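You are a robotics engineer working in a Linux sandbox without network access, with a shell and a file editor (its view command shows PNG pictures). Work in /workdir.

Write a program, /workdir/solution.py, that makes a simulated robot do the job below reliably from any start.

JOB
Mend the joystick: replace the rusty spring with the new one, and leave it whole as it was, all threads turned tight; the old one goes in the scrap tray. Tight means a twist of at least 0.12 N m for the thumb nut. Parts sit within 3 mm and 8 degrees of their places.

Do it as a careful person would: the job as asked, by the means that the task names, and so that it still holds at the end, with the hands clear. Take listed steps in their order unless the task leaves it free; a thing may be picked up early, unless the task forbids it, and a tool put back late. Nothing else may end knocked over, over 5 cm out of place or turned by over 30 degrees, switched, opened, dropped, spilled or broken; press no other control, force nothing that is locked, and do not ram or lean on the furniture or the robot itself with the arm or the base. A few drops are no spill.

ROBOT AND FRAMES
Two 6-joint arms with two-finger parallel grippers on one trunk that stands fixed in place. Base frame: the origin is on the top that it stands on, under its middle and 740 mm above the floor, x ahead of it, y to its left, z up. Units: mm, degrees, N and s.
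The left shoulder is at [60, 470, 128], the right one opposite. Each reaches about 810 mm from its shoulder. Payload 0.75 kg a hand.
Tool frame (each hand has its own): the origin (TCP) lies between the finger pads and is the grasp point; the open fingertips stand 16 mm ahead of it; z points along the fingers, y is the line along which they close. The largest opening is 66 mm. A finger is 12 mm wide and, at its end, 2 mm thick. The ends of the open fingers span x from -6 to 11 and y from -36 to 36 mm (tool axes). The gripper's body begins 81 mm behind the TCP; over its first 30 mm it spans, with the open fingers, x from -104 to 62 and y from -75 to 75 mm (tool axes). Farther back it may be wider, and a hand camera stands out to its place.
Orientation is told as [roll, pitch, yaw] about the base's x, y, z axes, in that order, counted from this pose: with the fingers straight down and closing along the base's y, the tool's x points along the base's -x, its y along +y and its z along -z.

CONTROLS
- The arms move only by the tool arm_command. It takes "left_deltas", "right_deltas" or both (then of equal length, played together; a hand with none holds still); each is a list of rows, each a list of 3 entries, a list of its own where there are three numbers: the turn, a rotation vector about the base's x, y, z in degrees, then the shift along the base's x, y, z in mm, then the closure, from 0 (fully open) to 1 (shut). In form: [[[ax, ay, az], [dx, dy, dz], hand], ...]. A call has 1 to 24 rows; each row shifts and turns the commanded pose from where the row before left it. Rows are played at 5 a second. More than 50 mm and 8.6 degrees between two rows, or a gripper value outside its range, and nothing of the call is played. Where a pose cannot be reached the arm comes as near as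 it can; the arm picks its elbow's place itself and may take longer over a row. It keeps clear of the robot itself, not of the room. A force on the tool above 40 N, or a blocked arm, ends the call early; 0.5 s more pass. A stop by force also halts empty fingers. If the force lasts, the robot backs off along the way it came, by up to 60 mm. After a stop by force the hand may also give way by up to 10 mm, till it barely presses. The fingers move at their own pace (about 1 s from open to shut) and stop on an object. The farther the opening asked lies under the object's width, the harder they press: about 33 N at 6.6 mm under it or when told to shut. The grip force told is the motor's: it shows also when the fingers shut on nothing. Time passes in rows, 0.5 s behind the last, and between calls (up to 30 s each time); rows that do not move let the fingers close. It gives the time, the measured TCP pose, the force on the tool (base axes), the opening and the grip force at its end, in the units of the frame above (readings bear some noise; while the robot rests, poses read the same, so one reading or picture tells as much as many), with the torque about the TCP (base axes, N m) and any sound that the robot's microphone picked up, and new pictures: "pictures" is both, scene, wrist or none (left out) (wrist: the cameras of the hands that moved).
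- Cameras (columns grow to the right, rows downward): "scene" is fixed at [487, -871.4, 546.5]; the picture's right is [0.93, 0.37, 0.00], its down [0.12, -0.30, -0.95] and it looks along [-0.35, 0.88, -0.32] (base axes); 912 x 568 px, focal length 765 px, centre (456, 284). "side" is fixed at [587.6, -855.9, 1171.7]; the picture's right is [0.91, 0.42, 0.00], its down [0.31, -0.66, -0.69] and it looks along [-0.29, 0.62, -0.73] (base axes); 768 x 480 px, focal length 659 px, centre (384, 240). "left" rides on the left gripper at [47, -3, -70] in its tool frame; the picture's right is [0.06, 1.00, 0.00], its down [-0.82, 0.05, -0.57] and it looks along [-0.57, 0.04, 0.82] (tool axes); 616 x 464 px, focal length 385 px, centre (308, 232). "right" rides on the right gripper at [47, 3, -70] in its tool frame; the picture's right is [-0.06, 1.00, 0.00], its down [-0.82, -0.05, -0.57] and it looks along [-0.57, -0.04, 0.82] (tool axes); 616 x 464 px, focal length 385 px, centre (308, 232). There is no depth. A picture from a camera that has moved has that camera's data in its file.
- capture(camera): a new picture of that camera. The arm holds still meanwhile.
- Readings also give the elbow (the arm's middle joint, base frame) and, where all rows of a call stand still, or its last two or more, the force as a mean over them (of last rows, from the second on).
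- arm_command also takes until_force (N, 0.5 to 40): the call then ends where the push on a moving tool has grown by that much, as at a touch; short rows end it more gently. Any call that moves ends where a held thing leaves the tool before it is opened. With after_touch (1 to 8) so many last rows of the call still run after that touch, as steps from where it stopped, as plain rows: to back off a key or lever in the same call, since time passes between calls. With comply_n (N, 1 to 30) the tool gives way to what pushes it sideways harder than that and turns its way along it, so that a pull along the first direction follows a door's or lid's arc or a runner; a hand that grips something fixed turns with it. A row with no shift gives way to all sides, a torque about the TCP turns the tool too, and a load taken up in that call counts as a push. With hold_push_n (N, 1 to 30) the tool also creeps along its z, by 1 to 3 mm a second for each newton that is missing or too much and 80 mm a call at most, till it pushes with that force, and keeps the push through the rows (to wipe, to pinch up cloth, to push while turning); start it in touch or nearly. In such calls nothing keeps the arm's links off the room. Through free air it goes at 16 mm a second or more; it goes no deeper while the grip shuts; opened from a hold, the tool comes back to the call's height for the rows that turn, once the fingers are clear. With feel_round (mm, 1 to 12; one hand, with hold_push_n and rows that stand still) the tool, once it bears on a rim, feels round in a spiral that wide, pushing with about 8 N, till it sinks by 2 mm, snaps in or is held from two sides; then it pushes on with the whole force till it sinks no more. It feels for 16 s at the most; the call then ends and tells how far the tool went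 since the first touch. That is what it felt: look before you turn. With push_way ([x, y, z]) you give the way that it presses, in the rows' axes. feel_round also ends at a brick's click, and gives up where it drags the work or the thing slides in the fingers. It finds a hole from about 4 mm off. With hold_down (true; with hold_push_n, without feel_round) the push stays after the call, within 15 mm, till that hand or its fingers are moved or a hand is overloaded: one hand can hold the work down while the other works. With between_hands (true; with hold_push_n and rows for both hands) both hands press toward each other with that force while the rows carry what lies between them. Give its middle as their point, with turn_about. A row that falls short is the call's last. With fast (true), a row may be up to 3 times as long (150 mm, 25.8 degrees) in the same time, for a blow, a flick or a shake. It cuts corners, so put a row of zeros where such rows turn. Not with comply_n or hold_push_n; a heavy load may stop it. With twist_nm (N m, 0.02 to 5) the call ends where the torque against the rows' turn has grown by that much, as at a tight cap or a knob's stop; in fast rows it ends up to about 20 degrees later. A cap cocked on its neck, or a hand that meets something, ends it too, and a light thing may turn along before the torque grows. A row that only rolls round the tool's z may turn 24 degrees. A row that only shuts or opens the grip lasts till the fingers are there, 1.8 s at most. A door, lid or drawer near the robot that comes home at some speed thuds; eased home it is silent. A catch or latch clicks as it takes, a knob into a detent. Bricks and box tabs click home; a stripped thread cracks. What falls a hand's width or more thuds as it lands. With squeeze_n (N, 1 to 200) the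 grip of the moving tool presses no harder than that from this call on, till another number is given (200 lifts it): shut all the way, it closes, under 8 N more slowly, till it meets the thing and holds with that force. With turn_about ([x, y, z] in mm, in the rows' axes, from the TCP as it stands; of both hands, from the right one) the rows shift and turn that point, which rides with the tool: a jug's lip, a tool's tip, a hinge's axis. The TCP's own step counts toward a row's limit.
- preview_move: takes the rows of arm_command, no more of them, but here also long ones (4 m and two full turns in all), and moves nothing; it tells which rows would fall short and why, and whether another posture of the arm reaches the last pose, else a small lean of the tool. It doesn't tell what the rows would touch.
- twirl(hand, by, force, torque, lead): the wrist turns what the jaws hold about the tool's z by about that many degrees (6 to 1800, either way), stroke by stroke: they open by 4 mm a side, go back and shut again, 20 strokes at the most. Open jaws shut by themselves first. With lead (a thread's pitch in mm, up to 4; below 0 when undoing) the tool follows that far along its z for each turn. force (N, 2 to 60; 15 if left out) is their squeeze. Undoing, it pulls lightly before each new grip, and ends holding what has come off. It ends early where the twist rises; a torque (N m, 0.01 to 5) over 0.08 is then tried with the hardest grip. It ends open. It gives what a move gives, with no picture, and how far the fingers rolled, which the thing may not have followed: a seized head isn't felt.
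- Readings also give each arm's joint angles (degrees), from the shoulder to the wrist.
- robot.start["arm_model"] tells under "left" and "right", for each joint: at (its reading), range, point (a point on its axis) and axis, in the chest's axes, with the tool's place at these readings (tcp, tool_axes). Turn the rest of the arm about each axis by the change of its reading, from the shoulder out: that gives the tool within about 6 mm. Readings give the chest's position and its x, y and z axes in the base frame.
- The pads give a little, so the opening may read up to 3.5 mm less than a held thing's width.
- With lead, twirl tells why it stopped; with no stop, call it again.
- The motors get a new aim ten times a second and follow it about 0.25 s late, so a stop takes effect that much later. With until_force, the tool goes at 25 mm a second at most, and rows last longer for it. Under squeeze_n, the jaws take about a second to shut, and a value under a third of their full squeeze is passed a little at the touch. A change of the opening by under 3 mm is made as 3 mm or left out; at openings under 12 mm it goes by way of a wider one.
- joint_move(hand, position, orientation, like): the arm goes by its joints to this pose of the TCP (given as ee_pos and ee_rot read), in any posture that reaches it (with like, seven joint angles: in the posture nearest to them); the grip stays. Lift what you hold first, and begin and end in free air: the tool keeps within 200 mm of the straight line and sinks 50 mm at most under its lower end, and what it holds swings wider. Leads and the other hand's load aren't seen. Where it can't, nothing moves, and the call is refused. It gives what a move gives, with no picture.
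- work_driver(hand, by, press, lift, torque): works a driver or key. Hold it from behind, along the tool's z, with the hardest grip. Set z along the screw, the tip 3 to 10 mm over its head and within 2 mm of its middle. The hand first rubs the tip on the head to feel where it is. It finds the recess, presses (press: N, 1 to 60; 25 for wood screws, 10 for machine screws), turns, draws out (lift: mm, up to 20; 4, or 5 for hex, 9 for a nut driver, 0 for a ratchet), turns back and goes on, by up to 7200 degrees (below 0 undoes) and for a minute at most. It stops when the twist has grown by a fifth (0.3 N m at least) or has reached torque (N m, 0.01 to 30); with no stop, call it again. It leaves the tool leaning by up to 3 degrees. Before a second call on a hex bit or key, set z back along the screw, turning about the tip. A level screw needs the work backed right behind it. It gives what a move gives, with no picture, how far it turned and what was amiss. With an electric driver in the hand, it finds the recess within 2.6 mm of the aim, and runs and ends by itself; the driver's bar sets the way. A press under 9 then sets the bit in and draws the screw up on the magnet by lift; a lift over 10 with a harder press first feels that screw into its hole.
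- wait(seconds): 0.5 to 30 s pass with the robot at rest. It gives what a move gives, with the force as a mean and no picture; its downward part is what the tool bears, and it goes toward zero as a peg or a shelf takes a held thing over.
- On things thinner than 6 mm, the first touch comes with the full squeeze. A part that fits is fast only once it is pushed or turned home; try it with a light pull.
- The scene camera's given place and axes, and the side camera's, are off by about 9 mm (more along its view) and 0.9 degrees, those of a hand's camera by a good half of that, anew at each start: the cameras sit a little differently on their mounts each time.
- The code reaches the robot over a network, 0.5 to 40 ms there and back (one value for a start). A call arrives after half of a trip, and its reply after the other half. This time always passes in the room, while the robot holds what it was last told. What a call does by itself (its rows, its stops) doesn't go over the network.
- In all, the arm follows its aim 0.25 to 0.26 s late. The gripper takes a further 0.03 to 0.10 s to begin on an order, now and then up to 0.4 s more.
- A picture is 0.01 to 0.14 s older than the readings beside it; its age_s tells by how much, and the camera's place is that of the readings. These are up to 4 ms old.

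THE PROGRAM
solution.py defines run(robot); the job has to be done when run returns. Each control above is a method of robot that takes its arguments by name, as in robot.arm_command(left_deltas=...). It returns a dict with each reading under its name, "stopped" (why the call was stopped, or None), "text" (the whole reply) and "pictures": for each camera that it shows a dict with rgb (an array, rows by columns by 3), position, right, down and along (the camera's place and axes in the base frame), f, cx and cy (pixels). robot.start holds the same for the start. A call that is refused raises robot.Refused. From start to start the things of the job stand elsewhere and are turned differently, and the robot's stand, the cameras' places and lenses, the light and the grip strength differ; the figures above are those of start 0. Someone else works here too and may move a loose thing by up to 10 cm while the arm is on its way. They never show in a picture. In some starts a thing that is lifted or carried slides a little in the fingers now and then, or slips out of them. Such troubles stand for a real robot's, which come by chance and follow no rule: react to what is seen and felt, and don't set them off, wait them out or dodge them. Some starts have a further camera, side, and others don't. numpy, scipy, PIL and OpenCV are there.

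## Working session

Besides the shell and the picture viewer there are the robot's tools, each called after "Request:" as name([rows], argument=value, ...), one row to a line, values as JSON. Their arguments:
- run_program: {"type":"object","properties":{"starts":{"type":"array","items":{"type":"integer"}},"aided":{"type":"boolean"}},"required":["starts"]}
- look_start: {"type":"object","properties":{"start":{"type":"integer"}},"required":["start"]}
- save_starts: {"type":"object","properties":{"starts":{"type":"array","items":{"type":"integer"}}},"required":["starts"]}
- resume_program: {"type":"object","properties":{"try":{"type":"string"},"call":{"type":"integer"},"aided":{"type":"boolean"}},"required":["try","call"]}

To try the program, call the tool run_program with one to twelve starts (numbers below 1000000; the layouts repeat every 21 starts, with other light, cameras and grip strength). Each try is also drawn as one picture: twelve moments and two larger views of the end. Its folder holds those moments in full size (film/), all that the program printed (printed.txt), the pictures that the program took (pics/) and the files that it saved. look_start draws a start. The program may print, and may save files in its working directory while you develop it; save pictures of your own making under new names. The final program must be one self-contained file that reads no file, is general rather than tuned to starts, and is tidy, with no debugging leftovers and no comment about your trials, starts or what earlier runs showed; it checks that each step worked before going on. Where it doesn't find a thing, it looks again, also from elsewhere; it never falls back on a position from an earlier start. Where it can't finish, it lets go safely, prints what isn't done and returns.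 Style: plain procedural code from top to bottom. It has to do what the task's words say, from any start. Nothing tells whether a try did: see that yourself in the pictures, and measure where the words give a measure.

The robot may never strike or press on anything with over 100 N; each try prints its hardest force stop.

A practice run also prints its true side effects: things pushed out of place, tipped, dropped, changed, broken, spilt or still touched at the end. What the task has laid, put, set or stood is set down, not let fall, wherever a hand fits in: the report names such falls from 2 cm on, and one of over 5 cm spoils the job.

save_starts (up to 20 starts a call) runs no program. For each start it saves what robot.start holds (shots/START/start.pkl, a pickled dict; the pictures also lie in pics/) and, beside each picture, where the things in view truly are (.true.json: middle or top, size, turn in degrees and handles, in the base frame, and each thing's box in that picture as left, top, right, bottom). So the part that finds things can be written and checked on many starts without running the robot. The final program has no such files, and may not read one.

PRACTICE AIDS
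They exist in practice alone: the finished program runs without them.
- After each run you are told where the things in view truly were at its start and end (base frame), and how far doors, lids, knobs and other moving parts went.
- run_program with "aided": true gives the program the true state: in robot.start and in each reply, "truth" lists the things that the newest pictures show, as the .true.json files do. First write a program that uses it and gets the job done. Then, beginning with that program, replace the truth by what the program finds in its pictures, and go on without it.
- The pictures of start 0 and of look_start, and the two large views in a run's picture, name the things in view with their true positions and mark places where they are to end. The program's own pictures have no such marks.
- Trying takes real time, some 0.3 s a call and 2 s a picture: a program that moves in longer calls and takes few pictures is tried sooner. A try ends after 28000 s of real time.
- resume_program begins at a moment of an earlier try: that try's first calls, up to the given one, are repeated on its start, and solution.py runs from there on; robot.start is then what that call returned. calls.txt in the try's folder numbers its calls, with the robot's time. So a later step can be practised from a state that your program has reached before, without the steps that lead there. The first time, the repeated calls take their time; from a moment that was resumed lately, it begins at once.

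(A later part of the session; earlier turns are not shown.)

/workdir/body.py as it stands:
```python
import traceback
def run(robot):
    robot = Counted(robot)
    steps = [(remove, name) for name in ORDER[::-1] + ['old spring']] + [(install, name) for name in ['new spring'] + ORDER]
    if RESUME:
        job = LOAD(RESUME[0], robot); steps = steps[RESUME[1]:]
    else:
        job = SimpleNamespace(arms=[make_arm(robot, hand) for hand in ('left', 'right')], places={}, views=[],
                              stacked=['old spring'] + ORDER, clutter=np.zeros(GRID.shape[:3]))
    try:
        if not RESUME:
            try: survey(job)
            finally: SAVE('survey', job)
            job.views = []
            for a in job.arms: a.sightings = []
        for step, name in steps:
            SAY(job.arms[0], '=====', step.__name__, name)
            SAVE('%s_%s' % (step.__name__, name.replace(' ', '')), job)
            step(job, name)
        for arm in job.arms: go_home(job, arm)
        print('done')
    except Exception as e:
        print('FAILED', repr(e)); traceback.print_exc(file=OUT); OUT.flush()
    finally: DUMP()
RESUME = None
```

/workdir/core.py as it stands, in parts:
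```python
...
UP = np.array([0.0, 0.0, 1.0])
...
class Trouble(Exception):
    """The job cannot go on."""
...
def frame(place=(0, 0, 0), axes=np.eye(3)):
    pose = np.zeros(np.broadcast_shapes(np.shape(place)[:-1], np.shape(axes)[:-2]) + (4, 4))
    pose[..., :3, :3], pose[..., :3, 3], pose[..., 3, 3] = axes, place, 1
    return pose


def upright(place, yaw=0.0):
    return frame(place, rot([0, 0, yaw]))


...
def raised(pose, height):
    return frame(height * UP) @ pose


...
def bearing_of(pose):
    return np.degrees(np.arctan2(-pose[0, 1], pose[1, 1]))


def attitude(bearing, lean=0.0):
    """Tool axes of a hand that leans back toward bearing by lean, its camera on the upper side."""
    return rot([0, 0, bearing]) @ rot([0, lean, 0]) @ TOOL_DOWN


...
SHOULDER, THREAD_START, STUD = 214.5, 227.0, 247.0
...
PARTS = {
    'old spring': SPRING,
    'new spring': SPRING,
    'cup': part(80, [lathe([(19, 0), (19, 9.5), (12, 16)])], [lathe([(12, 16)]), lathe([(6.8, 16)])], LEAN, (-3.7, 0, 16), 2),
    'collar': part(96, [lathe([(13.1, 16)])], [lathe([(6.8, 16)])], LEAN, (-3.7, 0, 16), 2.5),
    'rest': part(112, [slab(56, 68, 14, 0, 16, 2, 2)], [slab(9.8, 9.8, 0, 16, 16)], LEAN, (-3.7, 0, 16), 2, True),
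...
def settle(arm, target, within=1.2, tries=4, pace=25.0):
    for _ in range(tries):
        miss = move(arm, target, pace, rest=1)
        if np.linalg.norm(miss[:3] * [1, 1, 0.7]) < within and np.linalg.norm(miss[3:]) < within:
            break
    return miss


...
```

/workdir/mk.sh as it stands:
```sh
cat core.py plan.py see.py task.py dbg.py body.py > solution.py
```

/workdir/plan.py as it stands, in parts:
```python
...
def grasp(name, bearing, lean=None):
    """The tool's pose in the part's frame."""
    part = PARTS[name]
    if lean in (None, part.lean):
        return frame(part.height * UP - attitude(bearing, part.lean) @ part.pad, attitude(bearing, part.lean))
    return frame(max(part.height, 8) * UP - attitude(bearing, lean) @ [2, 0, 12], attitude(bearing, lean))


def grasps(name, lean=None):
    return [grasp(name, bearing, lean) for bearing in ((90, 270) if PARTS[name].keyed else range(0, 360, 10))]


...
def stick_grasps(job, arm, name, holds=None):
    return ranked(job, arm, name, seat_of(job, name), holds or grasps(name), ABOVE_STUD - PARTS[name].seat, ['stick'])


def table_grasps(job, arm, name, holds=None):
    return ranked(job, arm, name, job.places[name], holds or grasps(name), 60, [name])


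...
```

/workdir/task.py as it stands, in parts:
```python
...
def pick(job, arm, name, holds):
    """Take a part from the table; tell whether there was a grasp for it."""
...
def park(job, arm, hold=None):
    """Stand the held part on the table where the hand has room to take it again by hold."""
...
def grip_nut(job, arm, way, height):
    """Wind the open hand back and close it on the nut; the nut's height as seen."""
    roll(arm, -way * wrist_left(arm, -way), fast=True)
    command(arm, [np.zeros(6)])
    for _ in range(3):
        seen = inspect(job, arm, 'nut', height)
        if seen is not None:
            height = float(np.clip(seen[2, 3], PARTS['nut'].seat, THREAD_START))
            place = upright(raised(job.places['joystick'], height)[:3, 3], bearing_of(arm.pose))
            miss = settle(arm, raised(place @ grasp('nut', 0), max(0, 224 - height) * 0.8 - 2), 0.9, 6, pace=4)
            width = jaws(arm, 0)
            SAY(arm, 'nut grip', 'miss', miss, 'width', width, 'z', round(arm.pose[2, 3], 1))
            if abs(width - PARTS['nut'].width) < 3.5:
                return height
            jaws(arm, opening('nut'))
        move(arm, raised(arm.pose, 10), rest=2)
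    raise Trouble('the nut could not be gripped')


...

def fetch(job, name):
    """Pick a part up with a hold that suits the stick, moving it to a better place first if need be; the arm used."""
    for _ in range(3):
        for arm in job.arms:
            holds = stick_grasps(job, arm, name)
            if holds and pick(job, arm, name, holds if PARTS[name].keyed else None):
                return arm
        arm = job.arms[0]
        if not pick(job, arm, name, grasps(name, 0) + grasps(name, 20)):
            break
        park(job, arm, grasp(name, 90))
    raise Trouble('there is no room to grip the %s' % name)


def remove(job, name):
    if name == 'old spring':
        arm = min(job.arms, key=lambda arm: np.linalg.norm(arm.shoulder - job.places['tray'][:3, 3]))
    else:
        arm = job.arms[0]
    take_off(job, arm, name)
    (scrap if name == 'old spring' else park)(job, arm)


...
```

View /workdir/tmp/m.png

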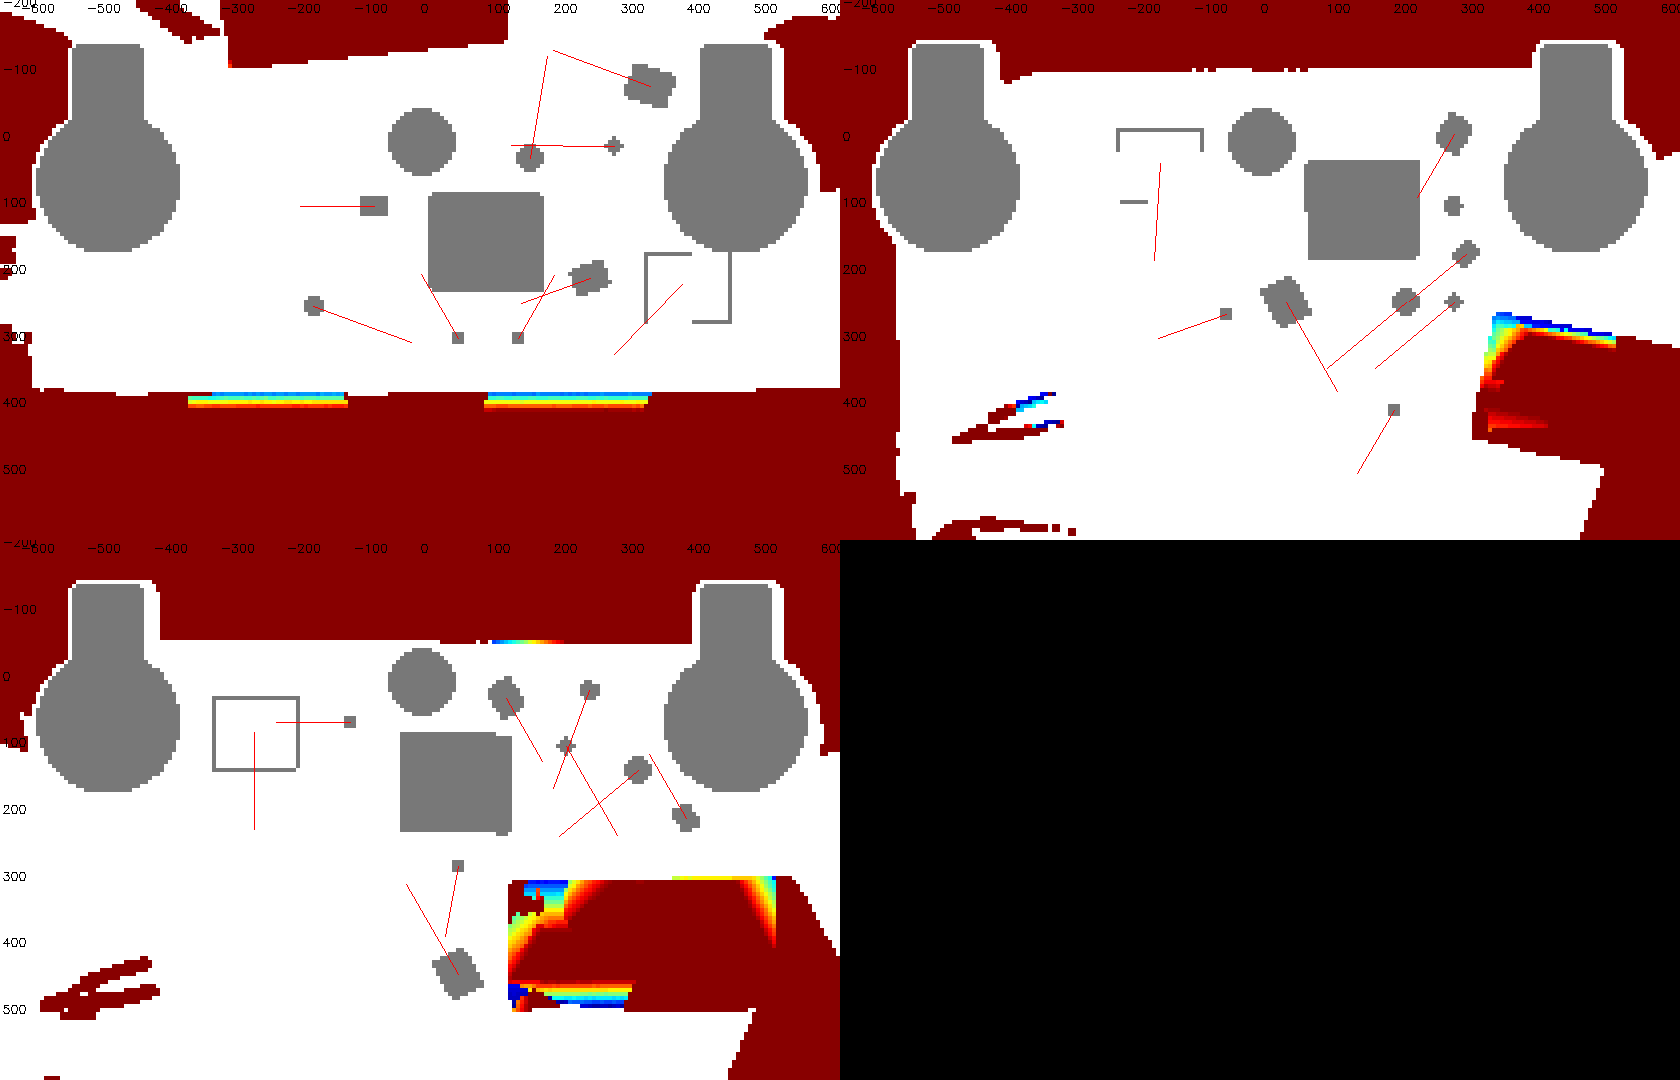

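```bash
cd /workdir && python3 - <<'EOF'
s=open('task.py').read()
a=s.index('def fetch('); b=s.index('def remove(')
s=s[:a]+'''def suited_holds(job, arm, name):
    """The holds that serve both where the part stands now and on the stick."""
    holds = stick_grasps(job, arm, name)
    return holds and table_grasps(job, arm, name, holds if PARTS[name].keyed else None)


def make_room(job, name):
    """Move a part that stands too cramped for its proper hold to an open place."""
    if any(suited_holds(job, arm, name) for arm in job.arms):
        return
    for arm in job.arms:
        if pick(job, arm, name, grasps(name, 0) + grasps(name, 20)):
            return park(job, arm, grasp(name, 90))
    raise Trouble('there is no room to grip the %s' % name)


def fetch(job, name):
    for _ in range(3):
        make_room(job, name)
        for arm in job.arms:
            holds = stick_grasps(job, arm, name)
            if holds and pick(job, arm, name, holds if PARTS[name].keyed else None):
                return arm
    raise Trouble('the %s could not be fetched' % name)


'''+s[b:]
s=s.replace('''            place = upright(raised(job.places['joystick'], height)[:3, 3], bearing_of(arm.pose))
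            miss = settle(arm, raised(place @ grasp('nut', 0), max(0, 224 - height) * 0.8 - 2), 0.9, 6, pace=4)
''','''            tool = frame(job.places['joystick'][:3, 3] + (244.5 - 0.6 * (THREAD_START - height)) * UP, attitude(bearing_of(arm.pose)))
            miss = settle(arm, tool, 0.9, 6, pace=4)
''')
open('task.py','w').write(s)
s=open('body.py').read()
s=s.replace("steps = [(remove","steps = [(make_room, 'new spring')] + [(remove")
open('body.py','w').write(s)
EOF
sh mk.sh
```

```text
(no output)
```

Request:
run_program(starts=[1,0,3,5])

```text
start 1: the program ran to its end; ended at 950 s after 649 calls; force stops 0; side effects: fs rest is still touched; picture: runs/030_start1/film.png
truly, at the start (base frame, mm): new spring middle [22.0, 248.0, 15.0], turned -38.0 degrees; spring cup middle [150.0, 100.0, 88.0], turned -90.0 degrees; spacer collar middle [150.0, 100.0, 104.0], turned -90.0 degrees; hand rest middle [150.0, 100.0, 120.0], turned -90.0 degrees; rubber grip middle [150.0, 100.0, 158.0], turned -90.0 degrees; stick head middle [148.0, 100.0, 204.0], turned -90.0 degrees; thumb nut middle [150.0, 100.0, 229.0], turned -90.0 degrees; end cap middle [150.0, 100.0, 246.0], turned -90.0 degrees; rusty spring middle [150.0, 100.0, 65.0], turned -90.0 degrees; scrap top [80.0, -200.0, 4.0], turned -90.0 degrees; pliers middle [453.0, -443.0, 8.0], turned -75.0 degrees; joystick leaflet middle [484.0, 341.0, 133.0], turned -96.0 degrees; torch middle [600.0, -400.0, 22.0], turned -100.0 degrees; joystick base middle [150.0, 100.0, 123.0], turned -90.0 degrees
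truly, at the end (base frame, mm): new spring middle [152.0, 100.0, 66.0], turned -47.0 degrees; spring cup middle [152.0, 101.0, 89.0], turned -90.0 degrees; spacer collar middle [152.0, 101.0, 105.0], turned -83.0 degrees; hand rest middle [155.0, 99.0, 226.0], turned -90.0 degrees; rubber grip middle [85.0, -69.0, 30.0], turned -160.0 degrees; stick head middle [260.0, 417.0, 16.0], turned -140.0 degrees; thumb nut middle [337.0, 74.0, 8.0], turned 127.0 degrees; end cap middle [280.0, 110.0, 8.0], turned -28.0 degrees; rusty spring middle [67.0, -199.0, 19.0], turned -43.0 degrees; scrap top [80.0, -200.0, 4.0], turned -90.0 degrees; joystick base middle [152.0, 100.0, 124.0], turned -90.0 degrees; scrap tray middle [80.0, -200.0, 13.0], turned -90.0 degrees; pliers middle [453.0, -443.0, 8.0], turned -75.0 degrees; joystick leaflet middle [484.0, 341.0, 133.0], turned -96.0 degrees
FAILED Trouble('the rest does not go onto its seat')

start 0: the program ran to its end; ended at 692 s after 484 calls; force stops 0; side effects: none; picture: runs/030_start0/film.png
truly, at the start (base frame, mm): new spring middle [247.0, -160.0, 15.0], turned 172.0 degrees; spring cup middle [150.0, 100.0, 88.0], turned 90.0 degrees; spacer collar middle [150.0, 100.0, 104.0], turned 90.0 degrees; hand rest middle [150.0, 100.0, 120.0], turned 90.0 degrees; rubber grip middle [150.0, 100.0, 158.0], turned 90.0 degrees; stick head middle [152.0, 100.0, 204.0], turned 90.0 degrees; thumb nut middle [150.0, 100.0, 229.0], turned 90.0 degrees; end cap middle [150.0, 100.0, 246.0], turned 90.0 degrees; rusty spring middle [150.0, 100.0, 65.0], turned 90.0 degrees; scrap top [220.0, 400.0, 4.0], turned 90.0 degrees; scrap tray middle [220.0, 400.0, 13.0], turned 90.0 degrees
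truly, at the end (base frame, mm): new spring middle [247.0, -160.0, 15.0], turned 172.0 degrees; spring cup middle [-67.0, 256.0, 8.0], turned -1.0 degrees; spacer collar middle [7.0, 294.0, 8.0], turned -1.0 degrees; hand rest middle [-83.0, 348.0, 8.0], turned -20.0 degrees; rubber grip middle [92.0, -50.0, 30.0], turned 41.0 degrees; stick head middle [205.0, 253.0, 16.0], turned 20.0 degrees; thumb nut middle [294.0, 147.0, 8.0], turned 171.0 degrees; end cap middle [291.0, 56.0, 8.0], turned 18.0 degrees; rusty spring middle [209.0, 401.0, 19.0], turned 135.0 degrees; scrap top [220.0, 400.0, 4.0], turned 90.0 degrees; scrap tray middle [220.0, 400.0, 13.0], turned 90.0 degrees; joystick base middle [150.0, 101.0, 123.0], turned 90.0 degrees; pliers middle [-153.0, 643.0, 8.0], turned 105.0 degrees
FAILED Trouble('the left arm has no clear way to its next place')

start 3: the program ran to its end; ended at 680 s after 481 calls; force stops 0; side effects: none; picture: runs/030_start3/film.png
truly, at the start (base frame, mm): new spring middle [97.0, 287.0, 15.0], turned -51.0 degrees; spring cup middle [100.0, 150.0, 88.0], turned -90.0 degrees; spacer collar middle [100.0, 150.0, 104.0], turned -90.0 degrees; hand rest middle [100.0, 150.0, 120.0], turned -90.0 degrees; rubber grip middle [100.0, 150.0, 158.0], turned -90.0 degrees; stick head middle [98.0, 150.0, 204.0], turned -90.0 degrees; thumb nut middle [100.0, 150.0, 229.0], turned -90.0 degrees; end cap middle [100.0, 150.0, 246.0], turned -90.0 degrees; rusty spring middle [100.0, 150.0, 65.0], turned -90.0 degrees; scrap top [30.0, -150.0, 4.0], turned -90.0 degrees; pliers middle [403.0, -393.0, 8.0], turned -75.0 degrees; joystick leaflet middle [389.0, 527.0, 133.0], turned -102.0 degrees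; torch middle [550.0, -350.0, 22.0], turned -100.0 degrees; joystick base middle [100.0, 150.0, 123.0], turned -90.0 degrees
truly, at the end (base frame, mm): new spring middle [97.0, 287.0, 15.0], turned -51.0 degrees; spring cup middle [327.0, 52.0, 8.0], turned -41.0 degrees; hand rest middle [236.0, 35.0, 8.0], turned -61.0 degrees; rubber grip middle [255.0, -56.0, 30.0], turned -160.0 degrees; stick head middle [-15.0, 291.0, 16.0], turned -122.0 degrees; thumb nut middle [346.0, 233.0, 8.0], turned 149.0 degrees; end cap middle [399.0, 195.0, 8.0], turned -42.0 degrees; rusty spring middle [18.0, -150.0, 19.0], turned -12.0 degrees; scrap top [30.0, -150.0, 4.0], turned -90.0 degrees; joystick base middle [101.0, 152.0, 123.0], turned -89.0 degrees; pliers middle [403.0, -393.0, 8.0], turned -75.0 degrees; joystick leaflet middle [389.0, 527.0, 133.0], turned -102.0 degrees; scrap tray middle [30.0, -150.0, 13.0], turned -90.0 degrees; torch middle [550.0, -350.0, 22.0], turned -100.0 degrees
FAILED Trouble('the left arm was held up on its way')

start 5: the program ran to its end; ended at 961 s after 647 calls; force stops 0; side effects: fs rest is still touched; picture: runs/030_start5/film.png
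truly, at the start (base frame, mm): new spring middle [14.0, 248.0, 15.0], turned -48.0 degrees; spring cup middle [150.0, 50.0, 88.0], turned -90.0 degrees; spacer collar middle [150.0, 50.0, 104.0], turned -90.0 degrees; hand rest middle [150.0, 50.0, 120.0], turned -90.0 degrees; rubber grip middle [150.0, 50.0, 158.0], turned -90.0 degrees; stick head middle [148.0, 50.0, 204.0], turned -90.0 degrees; thumb nut middle [150.0, 50.0, 229.0], turned -90.0 degrees; end cap middle [150.0, 50.0, 246.0], turned -90.0 degrees; rusty spring middle [150.0, 50.0, 65.0], turned -90.0 degrees; scrap top [80.0, -250.0, 4.0], turned -90.0 degrees; joystick leaflet middle [383.0, 339.0, 133.0], turned -89.0 degrees; pliers middle [453.0, -493.0, 8.0], turned -75.0 degrees; joystick base middle [150.0, 50.0, 123.0], turned -90.0 degrees; torch middle [600.0, -450.0, 22.0], turned -100.0 degrees; scrap tray middle [80.0, -250.0, 13.0], turned -90.0 degrees
truly, at the end (base frame, mm): new spring middle [148.0, 49.0, 65.0], turned 113.0 degrees; spring cup middle [150.0, 51.0, 88.0], turned -94.0 degrees; spacer collar middle [150.0, 50.0, 104.0], turned -92.0 degrees; hand rest middle [271.0, -161.0, 19.0], turned -20.0 degrees; rubber grip middle [200.0, 397.0, 30.0], turned 121.0 degrees; stick head middle [19.0, 143.0, 16.0], turned -99.0 degrees; thumb nut middle [273.0, 35.0, 8.0], turned -161.0 degrees; end cap middle [58.0, -108.0, 8.0], turned -102.0 degrees; rusty spring middle [68.0, -249.0, 19.0], turned -60.0 degrees; scrap top [80.0, -250.0, 4.0], turned -90.0 degrees; scrap tray middle [80.0, -250.0, 13.0], turned -90.0 degrees; joystick base middle [150.0, 50.0, 123.0], turned -90.0 degrees; pliers middle [453.0, -493.0, 8.0], turned -75.0 degrees; torch middle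 [600.0, -450.0, 22.0], turned -100.0 degrees
FAILED Trouble('the left arm has no clear way to its next place')
```

```bash
cd /workdir
grep -v "^\[.*\]   up\|hint\|sight q" runs/030_start1/log.txt | cut -c1-170 | sed 's/  */ /g' | head -150
```

```text
[l c43 v11 t32] camera q 0.89 [-2.1 4.6 4.5 -0. -0.1 0.1]
[r c43 v11 t59] camera q 1.00 [-1. -1.8 -0.1 0. -0. 0.2]
[l c97 v23 t120] offsets [ 0.7 0.1 -0.6 -0.6 1.7 2.8] cam [ 0. -0.2 0. 0.1 -0.4 0.1] J [142.8 99.1 0. ] -90.1
[r c97 v23 t151] offsets [ 1.6 -0.2 -0.4 -3.4 1.3 -3.4] cam [-0.3 0.1 -0.2 -0.1 0.4 -0.4] J [142.8 99.1 0. ] -90.1
CHECKPOINT survey call 97
[l c97 v23 t120] ===== make_room new spring
CHECKPOINT make_room_newspring call 97
[l c97 v23 t120] ===== remove cap
CHECKPOINT remove_cap call 97
[l c111 v24 t186] stick q [0.92, 0.92] [-0.7 -0.9 -0.2 0.1 -0.1 -0.1]
[l c113 v25 t187] stick q [0.95, 0.96] [ 0.1 -0.2 -0. 0.1 -0.1 0.1]
[l c118 v25 t193] closed on cap width 16.8 miss [0.2 0.1 0.7 0.1 0.1 0.1] F [-1.6 4.2 -0.4]
[l c119 v25 t194] pull 0.0 lead [ 2.2 -1.4 15. ] F [-2.4 8.6 -7.3]
[l c120 v25 t195] pull 0.1 lead [ 2.2 -1.4 17.5] F [-3.1 9.8 -9.8]
[l c121 v25 t196] pull 0.1 lead [ 2.3 -1.6 19.6] F [ -2.1 9.8 -12. ]
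[l c122 v25 t197] pull 0.0 lead [ 2.3 -1.6 21.8] F [ -2. 10.5 -17. ]
[l c123 v25 t198] !! ['heard: pop'] [143.4 95.3 263.3] [-2.1 1.8 -5.6]
[l c123 v25 t198] pull 6.8 lead [ 2.4 -1.1 17. ] F [-2.1 1.8 -5.6]
[l c124 v25 t198] pull 13.2 lead [ 2. -0.8 15.2] F [-1.1 3.8 -5.4]
[l c126 v26 t199] hold cap q [0.94, 0.94] [ 0.3 0.5 -0.8 0.5 0. 0. ]
[l c126 v26 t199] stick q [0.95, 0.95] [ 0.3 -0.1 -0. 0.1 -0.1 -0.1]
[l c132 v27 t208] hold cap q [1.0, 1.0] [ 0. 0.4 -0.4 0.6 0. -0. ]
[l c134 v27 t211] set down cap [-0.1 -0.5 -0.5 -0.1 0.1 -0.2] F [ 1.9 -3.4 10.5]
[l c139 v28 t218] spot cap q [1.0, 1.0] [ 0.1 -0.2 -0.7 -0. -0. -0. ]
[l c139 v28 t218] ===== remove nut
CHECKPOINT remove_nut call 139
[l c144 v29 t224] stick q [0.9, 0.9] [-0.1 -0. -0.2 0.1 -0.1 0. ]
[l c150 v30 t232] stick q [0.54, 0.85] [-0.1 2.2 -0.1 -0. -0.4 0.2]
[l c150 v30 t232] inspect nut q 0.82 [ 1. 0.4 1.8 -0.4 0.1 -0.2]
[l c154 v30 t236] nut grip miss [ 0.2 -0.2 -0.4 0. -0.1 0.1] width 19.7 z 242.7
[l c155 v30 t240] stroke 0 width 19.5 T [-0.21, -0.19, -0.1] F [0.5 3.7 0.3]
[l c159 v31 t245] stick q [0.92, 0.92] [ 0.1 -0.1 0.1 0. -0.4 -0. ]
[l c159 v31 t245] inspect nut q 0.79 [ 1. 0.4 2.5 -0.4 0.1 0. ]
[l c165 v31 t252] nut grip miss [-0.2 0.5 -1. 0.4 0.1 0. ] width 19.7 z 241.6
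[l c166 v31 t255] stroke 1 width 19.7 T [-0.13, -0.09, -0.08] F [-1.7 5. 0.2]
[l c170 v32 t260] stick q [0.9, 0.9] [ 0. 0. -0.1 -0. -0.5 -0. ]
[l c170 v32 t260] inspect nut q 0.81 [ 1. 0.5 3.3 -0.4 0.1 0. ]
[l c173 v32 t264] nut grip miss [ 0.3 -0. 0.5 0.1 0.2 0.1] width 19.7 z 242.4
[l c174 v32 t267] stroke 2 width 19.7 T [-0.14, -0.26, -0.1] F [ 0. -0.5 0.5]
[l c178 v33 t273] stick q [0.92, 0.92] [-0. 0.4 -0.2 0. -0.5 0. ]
[l c178 v33 t273] inspect nut q 0.83 [ 0.9 0.4 4.3 -0.4 0.1 -0. ]
[l c180 v33 t276] nut grip miss [-0.4 -0.4 -1. 0. 0. 0.1] width 19.5 z 242.7
[l c181 v33 t279] stroke 3 width 19.5 T [-0.11, -0.24, -0.11] F [ 1.5 -4.6 5.2]
[l c185 v34 t284] stick q [0.88, 0.88] [-0.2 -0.2 0. -0.1 -0.4 0.1]
[l c185 v34 t284] inspect nut q 0.79 [ 0.7 0.2 4.7 -0.4 0.1 -0.1]
[l c188 v34 t288] nut grip miss [-0.4 0.3 -0.2 -0. 0.1 0.1] width 19.7 z 245.2
[l c189 v34 t291] stroke 4 width 19.7 T [-0.14, -0.27, -0.11] F [1.3 3. 0.4]
[l c193 v35 t297] stick q [0.9, 0.9] [-0.1 -0. 0.1 0. -0.4 -0. ]
[l c193 v35 t297] inspect nut q 0.84 [ 0.8 0.3 5.9 -0.3 -0.1 0. ]
[l c198 v35 t302] nut grip miss [-0.2 0.4 -0.9 0. 0.2 -0.1] width 19.6 z 245.3
[l c199 v35 t306] stroke 5 width 19.5 T [-0.07, -0.15, -0.1] F [ 1. -3.6 2.7]
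[l c203 v36 t311] stick q [0.88, 0.88] [ 0.4 0. -0.1 -0.1 -0.4 -0.1]
[l c203 v36 t311] inspect nut q 0.80 [ 1. 0.4 7.3 -0.4 -0. 0.1]
[l c205 v36 t314] nut grip miss [ 0.1 0.3 -0.9 0.1 0.1 0.5] width 19.5 z 245.0
[l c206 v36 t317] stroke 6 width 19.5 T [-0.05, -0.05, -0.07] F [ 0. -1.3 5. ]
[l c210 v37 t324] stick q [0.9, 0.9] [ 0.2 0.3 -0.1 -0. -0.4 0.1]
[l c210 v37 t324] inspect nut q 0.81 [ 1.2 0.2 7.3 -0.5 0.1 -0.1]
[l c212 v37 t326] nut grip miss [-0.5 0.2 0.2 -0.1 0.2 -0. ] width 19.7 z 244.7
[l c213 v37 t330] stroke 7 width 19.7 T [0.01, -0.08, -0.08] F [ 1.1 -2.4 0.1]
[l c214 v37 t330] pull 5.1 lead [ 0.2 -2.3 8.9] F [-1. 5.6 -6.3]
[l c215 v37 t332] pull 7.5 lead [ 0.1 -2.7 9.2] F [-1.7 6.4 -6.2]
[l c217 v38 t332] hold nut q [0.89, 0.89] [ 0.2 -0.4 0.9 0.6 0. 0. ]
[l c217 v38 t332] stick q [0.89, 0.89] [ 0.7 -0.4 -0.2 -0.1 -0.4 -0.4]
[l c224 v39 t346] hold nut q [0.95, 0.95] [ 0.1 0.1 -2.3 -0.3 -0. -0. ]
[l c228 v39 t350] set down nut [ 0.9 -1.2 1.1 -0.3 -0.2 0.1] F [-0.5 -0.7 3.1]
[l c233 v40 t356] spot nut q [0.99, 0.99] [-0.5 0.1 2.2 0. 0.1 -0. ]
[l c233 v40 t356] ===== remove head
CHECKPOINT remove_head call 233
[l c238 v41 t363] stick q [0.94, 0.94] [ 1.1 -1.9 -0.6 -0.1 -0.1 -0.2]
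[l c240 v42 t365] stick q [0.88, 0.88] [ 0.1 0.4 0.2 -0.1 -0. -0. ]
[l c245 v42 t371] closed on head width 42.8 miss [ 0.7 -0.3 -0.7 -0.1 -0.3 -0. ] F [-2.4 7.4 -0.7]
[l c246 v42 t372] pull 2.0 lead [ 2.4 -3.6 9. ] F [-2. 6.9 -4.6]
[l c247 v42 t373] pull 5.5 lead [ 2.1 -3.4 8.8] F [-2. 6.1 -5.2]
[l c248 v42 t374] pull 9.1 lead [ 2. -3.4 8.6] F [-2. 6.8 -4.9]
[l c250 v43 t374] hold head q [0.79, 0.79] [ 0.3 0.5 0.3 0.5 -0.1 0.1]
[l c250 v43 t374] stick q [0.94, 0.94] [ 0.6 -0.3 -0.5 -0.1 -0. -0.1]
[l c258 v44 t388] hold head q [0.89, 0.89] [ 0.1 0.1 -0.2 -0. -0.2 0.1]
[l c260 v44 t391] set down head [ 0.5 -0.7 0.9 0.1 -0.4 -0.1] F [-5.6 2.6 20.8]
[l c265 v45 t397] spot head q [0.94, 0.94] [-0.7 0.2 1.3 -0. 0. -0.2]
[l c265 v45 t397] ===== remove grip
CHECKPOINT remove_grip call 265
[l c270 v46 t405] stick q [0.98, 0.98] [-0. -0.1 -0.7 -0.1 -0.1 -0. ]
[l c272 v47 t408] stick q [0.78, 0.78] [ 0.6 -0.5 -0.6 -0.1 -0. 0. ]
[l c280 v47 t417] closed on grip width 30.9 miss [-0.1 0.2 -1.2 0.2 0. -0.1] F [-1.5 7.3 -0.7]
[l c281 v47 t418] pull 1.6 lead [ 1.6 -4.8 11.7] F [-0.8 3.2 -3.2]
[l c282 v47 t419] pull 4.3 lead [ 1.6 -4.7 12.4] F [-1. 2.9 -5.9]
[l c283 v47 t420] pull 7.1 lead [ 1.6 -4.5 12.7] F [-1.8 2.1 -6.2]
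[l c285 v48 t420] hold grip q [0.8, 0.8] [-0.2 0.7 -0.6 0.1 0. 0.1]
[l c285 v48 t420] stick q [0.94, 0.94] [ 0.2 0.3 -0.5 -0.1 0.1 0.1]
[l c295 v49 t438] hold grip q [0.87, 0.87] [-0. -0. 0.1 -0.1 0. 0.1]
[l c298 v49 t442] set down grip [-0.1 1.3 -1.4 0. -0.1 -0.1] F [-0.7 12.5 2. ]
[l c303 v50 t448] spot grip q [0.9, 0.9] [-0.4 0.2 -1.7 0.4 -0.6 -0.4]
[l c303 v50 t448] ===== remove rest
CHECKPOINT remove_rest call 303
[l c308 v51 t455] stick q [0.94, 0.94] [-1.4 0.5 -1.2 0.2 -0. -0.1]
[l c310 v52 t458] stick q [0.95, 0.95] [ 0.8 -0.2 -1.1 0.2 -0. 0. ]
[l c313 v52 t462] closed on rest width 54.7 miss [-0.4 -0.4 0.2 0.2 0. 0.1] F [-1. 1.2 2.8]
[l c314 v52 t463] pull 0.3 lead [ 1.9 -4.8 10.9] F [-2.1 0.2 -4.3]
[l c315 v52 t464] pull 1.5 lead [ 2. -4.6 12.8] F [-0.3 0.1 -6.5]
[l c316 v52 t465] pull 3.9 lead [ 1.7 -4.7 13.4] F [-0.2 -0.4 -5.4]
[l c317 v52 t466] pull 7.3 lead [ 1.5 -4.4 13.1] F [-0.4 -1.4 -6.3]
[l c319 v53 t467] hold rest q [0.68, 0.68] [ 0.3 0. -1.1 -0.2 -0. 0.2]
[l c319 v53 t467] stick q [0.85, 0.85] [-0.1 0.2 -0.8 0. 0. 0.1]
[l c330 v54 t486] hold rest q [1.0, 1.0] [ 0.1 -0.1 -2.5 -0.4 -0.1 -0. ]
[l c332 v54 t489] set down rest [-0.2 -0.8 -0.5 -0.1 -0. 0.2] F [-5.5 4.6 2.6]
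[l c337 v55 t494] spot rest q [0.93, 0.93] [-0. 0.6 -1.5 0.3 -0.3 0.6]
[l c337 v55 t494] ===== remove collar
CHECKPOINT remove_collar call 337
[l c342 v56 t501] stick q [0.93, 0.93] [-0.4 0.6 -1. 0.1 0. 0. ]
[l c344 v57 t504] stick q [0.88, 0.88] [ 0.4 -0.8 -1.3 0.1 -0.1 -0. ]
[l c347 v57 t508] closed on collar width 26.7 miss [-0.6 0.1 0. -0. 0.3 -0.1] F [-2.1 -0.2 2.9]
[l c348 v57 t509] pull 1.2 lead [ 2.5 -5.9 10.9] F [-1.9 2.5 -3.9]
[l c349 v57 t510] pull 1.9 lead [ 2.6 -5.9 13.3] F [ 0. -0.3 -5.1]
[l c350 v57 t511] pull 4.1 lead [ 2.3 -6.1 14.2] F [-1.2 0.6 -4.7]
[l c351 v57 t512] pull 7.2 lead [ 2.2 -6. 14.1] F [-0.8 0.4 -5.6]
[l c353 v58 t513] hold collar q [0.69, 0.69] [ 0.3 -0. -0.7 0.7 0. -0. ]
[l c353 v58 t513] stick q [0.88, 0.88] [ 0.2 0.3 -1.1 0.2 0.1 -0. ]
[l c365 v59 t533] hold collar q [1.0, 1.0] [ 0. 0.3 0.3 0.9 -0. -0. ]
[l c367 v59 t536] set down collar [-0.5 0.5 -0. 0.1 0.2 -0.1] F [-2.3 5.3 9. ]
[l c371 v60 t540] spot collar q [1.0, 1.0] [-0.5 0.6 -1. -0. -0. 0. ]
[l c371 v60 t540] ===== remove cup
CHECKPOINT remove_cup call 371
[l c376 v61 t548] stick q [0.93, 0.93] [-0.3 0.8 -1. 0.1 0.1 0. ]
[l c378 v62 t552] stick q [0.81, 0.81] [ 0.3 -0.5 -1.1 0. -0. -0. ]
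[l c381 v62 t556] closed on cup width 36.8 miss [-0.2 0.1 0.4 0. 0.1 0. ] F [ 1.6 -2.9 3.3]
[l c382 v62 t557] pull -0.1 lead [ 1.1 -6.6 12.6] F [-0.7 2. -4.7]
[l c383 v62 t558] pull 2.4 lead [ 0.9 -6.4 13.1] F [ 0.6 0.4 -5.3]
[l c384 v62 t559] pull 5.6 lead [ 1.3 -6.6 13.4] F [-0.8 0.5 -6.5]
[l c385 v62 t560] pull 8.9 lead [ 1.2 -6.5 13.3] F [ 0.3 1.2 -5.4]
[l c387 v63 t560] hold cup q [0.69, 0.7] [ 0.4 0.1 0. -0.1 0.1 0. ]
[l c387 v63 t560] stick q [0.87, 0.87] [-0.1 -0. -1.2 0.1 -0. 0. ]
[l c400 v64 t583] hold cup q [0.93, 0.93] [-0. -0.1 -0.4 -0.5 0. 0. ]
[l c402 v64 t586] set down cup [-0.3 -0.5 0.2 -0.1 -0. 0.2] F [ 0.9 -3.2 7.2]
[l c407 v65 t591] spot cup q [0.89, 0.89] [ 0.3 0.1 0.4 0.2 -0.1 0. ]
[l c407 v65 t591] ===== remove old spring
CHECKPOINT remove_oldspring call 407
[r c418 v66 t613] stick q [0.85, 0.84] [-1.1 0.1 0.2 0.1 0. -0.1]
[r c420 v67 t617] stick q [0.74, 0.74] [ 1.5 -0.3 0.2 0. -0.3 -0.1]
[r c427 v67 t625] closed on old spring width 28.4 miss [ 0.2 0.2 0.1 0.2 -0.1 0. ] F [ 0.1 -2.5 2. ]
[r c428 v67 t626] pull 1.1 lead [-0.1 5.9 20.6] F [-1.6 -4.7 -2. ]
[r c429 v67 t626] pull 2.0 lead [-0.3 5.9 23.3] F [-1. -2.9 -3.1]
[r c430 v67 t627] pull 3.7 lead [-0.3 5.7 24.9] F [-0.6 -1.5 -5.1]
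[r c431 v67 t628] pull 4.1 lead [-0.3 6.2 28. ] F [ 0.5 0.5 -5.5]
[r c432 v67 t629] pull 7.1 lead [-0.4 5.8 28. ] F [ 0.7 1.7 -5.1]
[r c434 v68 t630] hold old spring q [0.69, 0.69] [-0.6 -0.2 0.6 0.6 0.1 0. ]
[r c434 v68 t630] stick q [0.79, 0.79] [-0.2 -0.1 0.5 0.1 -0.2 -0. ]
[r c447 v69 t653] hold old spring q [0.96, 0.96] [-0.1 -1.2 -1.3 -3.3 0.1 -0. ]
[r c447 v69 t653] spot tray q [0.83, 0.9] [-1.6 -3.7 -1.7 0. -0.1 0. ]
[r c449 v69 t657] set down old spring [-0.6 1. 1.4 0.1 0.5 0.1] F [ 2.1 0.8 10.4]
[l c452 v69 t605] ===== install new spring
```

```bash
cd /workdir && cat > lg.sh <<'EOF'
#!/bin/sh
# lg.sh run from-pattern [n]
sed -n "/$2/,\$p" runs/$1/log.txt | grep -v "CHECKPOINT" | sed 's/ t[0-9]*\]/]/; s/  */ /g; s/\[ /[/g; s/ \]/]/g; s/-0\. /0 /g; s/\. / /g' | cut -c1-150 | head -${3:-60}
EOF
chmod +x lg.sh; ./lg.sh 030_start1 "install new spring" 150
```

```text
[l c452 v69] ===== install new spring
[l c461 v70] spot new spring q [0.48, 0.61] [1.5 1.7 -2 0.1 0.2 -0.]
[l c464 v70] closed on new spring width 28.1 miss [-0.2 0 -0.5 0.2 0.2 -0.] F [0 -3 2.9]
[l c466 v71] hold new spring q [0.49, 0.75] [-0.1 -0.2 -1.8 -1.4 -0.1 -0.]
[l c470 v72] hold new spring q [0.72, 0.72] [0.2 0.1 -0.6 1.3 -0.1 0.]
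[l c470 v72] stick q [0.89, 0.89] [-1.5 1 -0.1 0 0 0.5]
[l c472 v73] hold new spring q [0.72, 0.73] [0 0 -0.1 -0.1 -0.1 -0.]
[l c472 v73] stick q [0.91, 0.91] [0.2 0 -0.1 0 0 0.4]
[l c473 v73] down 239.1 [-0.2 -0.5 -0.5 0.1 0.1 0.1] F [7 -10.3 4.2]
[l c474 v73] down 224.6 [-0.4 1.2 0.8 0 -0.1 -0.1] F [6.6 -11 2.5]
[l c475 v73] down 211.4 [0.7 0.6 2 -0.5 -0.4 -0.2] F [1.1 -2.4 3.1]
[l c476 v73] down 199.4 [-0.2 0.7 0.8 -0.4 -0.1 0.1] F [1.1 -1.2 3.7]
[l c477 v73] down 186.3 [0.4 0.5 -1.2 0.2 0 0.1] F [0.9 -1.2 2.7]
[l c478 v73] down 171.1 [0.7 -0.5 -0.5 0.2 0 0.1] F [1.4 -0.4 3.9]
[l c479 v73] down 156.6 [-0.1 -0.1 -0.6 0.1 0.1 0.] F [1.6 -1.2 2.9]
[l c480 v73] down 142.0 [-0.2 0.9 -1.1 0.1 0.1 -0.1] F [0.8 -1.1 3.1]
[l c481 v73] down 126.9 [0.1 -0.2 -0.2 0 0.1 0.] F [1.5 -1.2 2.9]
[l c482 v73] down 112.6 [-0.4 0.7 0.2 0.1 0.1 -0.1] F [1.2 -1.3 2.5]
[l c483 v73] down 98.9 [0.1 0.3 -0.3 -0.2 -0.3 0.1] F [2.1 -1.5 2.9]
[l c484 v73] down 84.6 [0 0.3 -1.7 0.1 0.2 -0.1] F [1.3 -1.1 3.1]
[l c485 v73] down 68.8 [0.6 -0.4 -0.1 0.1 0 0.2] F [1 -1.4 3.1]
[l c486 v73] down 57 [-0.4 0.5 -0.3 0.1 -0.1 -0.] F [1.4 -2 2.8]
[l c488 v74] hold new spring q [0.57, 0.54] [0.2 0.1 0.9 -0.1 0.1 0.]
[l c488 v74] stick q [0.82, 0.82] [0.8 -1 -1.1 0.1 0 -0.6]
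[l c491 v74] down 49 [0.5 -0.3 0.3 -0.1 0 0.2] F [-0.6 -1.2 3.1]
[l c496 v75] stick q [0.88, 0.88] [-0.2 0.4 -0.9 0.1 0 -0.1]
[l c496 v75] inspect new spring q 0.51 [0.7 0.3 -2.1 0 -0.1 0.1]
[l c497 v75] ===== install cup
[l c503 v76] spot cup q [0.91, 0.91] [0.2 -0.1 0.4 0.2 -0.1 -0.]
[l c508 v76] closed on cup width 36.8 miss [-0.5 -0.6 0 -0.1 0 -0.3] F [-2.1 0.5 -0.4]
[l c510 v77] hold cup q [0.89, 0.89] [0.3 -0.2 0 -0.7 0.1 -0.]
[l c515 v78] hold cup q [0.96, 0.96] [0 0.1 0.1 0.1 0 0.]
[l c515 v78] stick q [0.89, 0.89] [-0.7 0.6 -0.1 0 0 0.3]
[l c517 v79] hold cup q [0.95, 0.95] [0 0 0 0 0 0.]
[l c517 v79] stick q [0.89, 0.89] [0.3 0 -0.2 0 0 -0.1]
[l c520 v79] down 250.0 [-0.1 -0.1 0.4 -0.1 0 0.1] F [-1.9 1.6 -3.6]
[l c521 v79] down 242.5 [0.3 -0.1 0.2 0 -0.2 0.3] F [2.1 -5 3.7]
[l c522 v79] down 228.7 [0 -0.1 2.1 -0.4 0 -0.2] F [2.3 -3.9 3.7]
[l c523 v79] down 217.5 [0.1 0.6 0.7 -0.2 -0.2 -0.] F [1.3 -2.7 3.2]
[l c524 v79] down 210.0 [0.3 0 0.5 -0.1 -0.1 -0.1] F [1.3 -1.8 3.1]
[l c525 v79] down 196.5 [0.2 0.1 0.3 -0.1 0 -0.2] F [1.2 -1.8 3.9]
[l c526 v79] down 182.8 [0 -0.1 -0.7 0.1 -0.1 0.4] F [1 -1.1 4.6]
[l c527 v79] down 168.0 [0.1 -0.1 -0.4 0.1 -0.2 0.3] F [1.2 -1.2 3.5]
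[l c528 v79] down 153.6 [0 -0.1 -0.6 -0.2 0.1 -0.3] F [1.2 -2.5 4.2]
[l c529 v79] down 139.0 [0.2 0.2 -0.8 0.1 0.1 -0.1] F [1 -2.5 4.4]
[l c530 v79] down 124.2 [0.4 0 -0.4 0.1 0.2 -0.] F [1.2 -1.9 3.4]
[l c531 v79] down 109.9 [0.2 -0.3 0 0 -0.1 0.1] F [2.5 -3.5 3.7]
[l c532 v79] down 95.9 [0.1 -0.3 0 0.1 0 -0.1] F [1.7 -2.2 4.3]
[l c533 v79] down 81.9 [0.5 -0.2 0.1 -0.2 -0.2 0.] F [3 -3.5 3.7]
[l c534 v79] down 79 [0.6 -0.2 0.8 -0.3 -0.1 -0.] F [2.5 -3.9 6.]
[l c539 v80] stick q [0.93, 0.93] [0.4 -0.4 -1 0.1 0 -0.2]
[l c539 v80] inspect cup q 0.74 [-0.5 -0.1 1.2 0 0 0.2]
[l c540 v80] ===== install collar
[l c545 v81] spot collar q [1.0, 1.0] [-0.2 -0.1 -1.5 0 0 -0.]
[l c548 v81] closed on collar width 26.7 miss [0 0.4 1.2 0.2 0 0.] F [0.2 0 3.3]
[l c550 v82] hold collar q [1.0, 1.0] [0.3 0.8 -0.6 1.3 0 0.]
[l c554 v83] hold collar q [1.0, 1.0] [0 0.1 -0.3 0.2 0 -0.]
[l c554 v83] stick q [0.93, 0.92] [-0.3 0.7 0.5 0 0 -0.1]
[l c556 v84] hold collar q [1.0, 1.0] [0 0.1 0 0.2 0 -0.]
[l c556 v84] stick q [0.9, 0.89] [-0.1 0.1 0.6 0 0 0.1]
[l c557 v84] down 250.0 [-0.1 0.6 0.1 -0.2 -0.1 0.3] F [6.2 -10.3 3.4]
[l c558 v84] down 242.5 [0.5 1 1.3 -0.2 -0.2 0.1] F [2.2 -3.3 4.]
[l c559 v84] down 229.8 [-0.5 0.8 1 -0.1 -0.2 0.1] F [0 -0.1 1.3]
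[l c560 v84] down 217.5 [-0.5 0.4 -0.1 -0.2 0.1 -0.1] F [0.7 -1.6 4.7]
[l c561 v84] down 210.0 [0.6 -0.3 -0.6 -0.1 0.1 -0.] F [-0.4 -1 3.2]
[l c562 v84] down 195.4 [0.2 -0.5 0.5 -0.2 -0.1 0.1] F [2.9 -3.2 4.2]
[l c563 v84] down 182.0 [0.3 -0.5 0.2 0 -0.1 0.1] F [2.3 -2.4 4.3]
[l c564 v84] down 168.2 [0.4 -0.4 0.7 -0.3 -0.1 0.1] F [2.8 -5.9 4.8]
[l c565 v84] down 154.8 [0.4 -0.5 0.7 -0.4 0 0.2] F [2.6 -5.3 5.5]
[l c566 v84] down 141.5 [0.3 -0.4 -0.6 -0.1 0.1 0.1] F [3.1 -5.9 5.]
[l c567 v84] down 126.9 [0.7 -0.4 -0.4 0.3 -0.1 -0.1] F [3.3 -3.9 4.5]
[l c568 v84] down 112.6 [0.5 -0.4 0.8 -0.4 0.2 0.4] F [4.6 -6.6 6.3]
[l c569 v84] down 99.3 [0.6 -0.1 -0.2 -0.1 -0.3 0.3] F [3.8 -6.3 6.8]
[l c570 v84] down 95 [0.5 0.2 0.5 0 -0.1 0.1] F [4.2 -4.5 6.8]
[l c575 v85] stick q [0.89, 0.89] [0.3 -0.4 -1.1 -0.1 0 -0.]
[l c575 v85] inspect collar q 0.75 [-0.5 -0.2 -0.1 0 0.1 0.]
[l c576 v85] ===== install rest
[l c581 v86] spot rest q [0.94, 0.94] [0 0 -1.7 0.3 -0.2 -0.6]
[l c584 v86] closed on rest width 54.7 miss [-0.4 -0.2 0.8 0.1 -0.1 -0.2] F [1.1 -0.5 3.1]
[l c586 v87] hold rest q [0.96, 0.96] [0.4 -0.1 -0.4 0 0 0.1]
[l c590 v88] hold rest q [0.99, 0.99] [0 0 0 -0.2 0 0.2]
[l c590 v88] stick q [0.0, 0.88] [4.8 -2 0 0 0 0.2]
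[l c593 v89] hold rest q [0.97, 0.97] [0 0 0 0 0 0.]
[l c593 v89] stick q [0.81, 0.84] [0.5 0.6 0 0 0 0.]
[l c596 v89] down 250.0 [0.1 -0.3 -2.4 0.3 0.3 0.2] F [2.2 -1.4 -4.3]
[l c597 v89] down 242.5 [0.1 -0.3 3.1 -0.6 0 -0.2] F [5.8 -9.6 5.8]
[l c598 v89] felt [-0.2 -0.3 3.1 0.1 -0.1 0.2] F [5.5 -10.1 3.4]
[l c602 v90] hold rest q [0.97, 0.97] [0 0 -0.1 -0.1 0 0.]
[l c602 v90] stick q [0.75, 0.73] [0.1 -0.2 0 0 0 0.3]
[l c605 v90] down 250.0 [-0.6 0.7 -1.1 0.1 0.2 -0.3] F [-0.8 1.5 -4.2]
[l c606 v90] down 242.5 [-0.4 -0.8 3.2 -0.5 0 -0.3] F [6.6 -7.4 8.4]
[l c607 v90] felt [-0.3 -0.3 3.1 0.3 0.1 -0.] F [6.1 -8.3 6.5]
[l c610 v91] hold rest q [0.97, 0.97] [0 0 0 0 0 -0.]
[l c610 v91] stick q [0.86, 0.88] [-0.3 -0.7 0 0 0 -0.3]
[l c611 v91] down 242.5 [0.3 -1.9 3.4 -0.9 -0.5 -0.3] F [5.8 -8.2 5.1]
[l c612 v91] felt [-2.6 -1.4 2.4 -0.2 -0.1 -0.7] F [6.8 -10.9 3.6]
[l c613 v91] down 230.9 [-3.7 -0.1 2.2 -0.2 0.2 -0.3] F [3.1 -8.4 3.1]
[l c614 v91] down 219.1 [-3.7 0.3 2.9 -0.4 0.2 -0.4] F [-3.2 -1.8 4.8]
[l c615 v91] felt [-3.8 -0.1 0.9 0.4 0.4 -0.6] F [1.4 -7.9 3.5]
[l c618 v91] down 217.5 [-0.6 0.4 0.2 -0.2 0 -0.] F [-13.2 7.7 -2.4]
[l c619 v91] down 210.0 [-1.7 0.2 7 -0.7 0.5 -0.4] F [-4.6 -2.1 14.2]
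[l c620 v91] felt [-2.3 0.2 6.8 0.2 0.1 -0.3] F [-3.4 -5.5 9.7]
[l c624 v92] hold rest q [0.91, 0.91] [0 0 0.1 0 0 -0.]
[l c624 v92] stick q [0.83, 0.83] [0.6 2.6 0 0 0 -0.3]
[l c625 v92] down 210.0 [-3.9 -2.6 6.8 -1.6 -0.1 -0.1] F [-2.1 -6.8 12.8]
[l c626 v92] felt [-3.7 -1.5 6.8 0.1 0 -0.4] F [-5 -7.5 9.4]
[l c630 v93] hold rest q [0.93, 0.93] [0 -0.1 -0.1 -0.2 0 0.]
[l c630 v93] stick q [0.83, 0.82] [-0.7 -0.2 -0.4 0 0 0.4]
[l c631 v93] down 210.0 [-0.1 -1.9 7.6 -0.9 0 -0.3] F [-4.3 -5.7 11.6]
[l c632 v93] felt [-1.3 -1.3 7 -0.1 -0.2 0.1] F [-4 -8.4 10.5]
[l c636 v94] hold rest q [0.93, 0.93] [0 0 0.1 -0.1 0 -0.1]
[l c636 v94] stick q [0.79, 0.8] [0.8 0.1 -0.1 0 0 -0.4]
[l c637 v94] down 210.0 [-3.6 -0.9 6.7 -1 0.3 -0.4] F [-2.7 -5.5 12.5]
[l c638 v94] felt [-3.4 -0.7 6.7 -0.2 -0.2 -0.5] F [-3.6 -7.2 10.6]
[l c641 v95] hold rest q [0.92, 0.92] [0 0 0 -0.1 0 -0.]
[l c641 v95] stick q [0.77, 0.82] [0.2 -0.3 -0.2 0 0 0.4]
[l c642 v95] down 210.0 [-2.1 -0.9 7.4 -1.1 0.2 -0.6] F [-4 -4.2 12.5]
[l c643 v95] felt [-2 -1.2 7.3 -0.2 -0.3 -0.] F [-3.7 -6.2 10.3]
[l c646 v96] hold rest q [0.92, 0.92] [0 0 0 -0.1 0 0.]
[l c646 v96] stick q [0.79, 0.79] [-0.6 0.3 -0.1 0 0 -0.2]
[l c647 v96] down 210.0 [-0.8 -1.9 7.4 -1.3 0 -0.2] F [-4.2 -5.1 11.7]
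[l c648 v96] felt [-2.6 -1.5 6.8 0 0.2 -0.4] F [-4.8 -7.7 10.2]
Traceback (most recent call last):
 File "solution.py", line 1440, in run
 step(job, name)
 ~~~~^^^^^^^^^^^
 File "solution.py", line 1374, in install
 put_on(job, arm)
 ~~~~~~^^^^^^^^^^
 File "solution.py", line 1314, in put_on
 raise Trouble('the %s does not go onto its seat' % name)
<run_path>.Trouble: the rest does not go onto its seat
```

```bash
cd /workdir && cat > ov.py <<'EOF'
import sys,glob,cv2,numpy as np
# ov.py run out v1 v2 ... : merge all overlays of each view
run=sys.argv[1]; ims=[]
for v in sys.argv[2:]:
    fs=sorted(glob.glob(f'/workdir/runs/{run}/o{int(v):03d}_*.png')); im=None
    cols=[(0,0,255),(0,255,0),(0,255,255),(255,0,255),(255,255,0),(255,0,0)]
    for k,f in enumerate(fs):
        a=cv2.imread(f); m=(a==(0,0,255)).all(2)
        if im is None: im=a.copy()
        im[cv2.dilate(m.astype(np.uint8),np.ones((2,2)))>0]=cols[k%6]
    cv2.putText(im,v,(5,20),0,.6,(255,255,255),2); ims.append(im)
n=min(3,len(ims)); ims+=[ims[0]*0]*(-len(ims)%n)
cv2.imwrite('/workdir/tmp/m.png',np.vstack([np.hstack(ims[i:i+n]) for i in range(0,len(ims),n)]))
EOF
python3 ov.py 030_start1 88 89 93
```

```text
(no output)
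```

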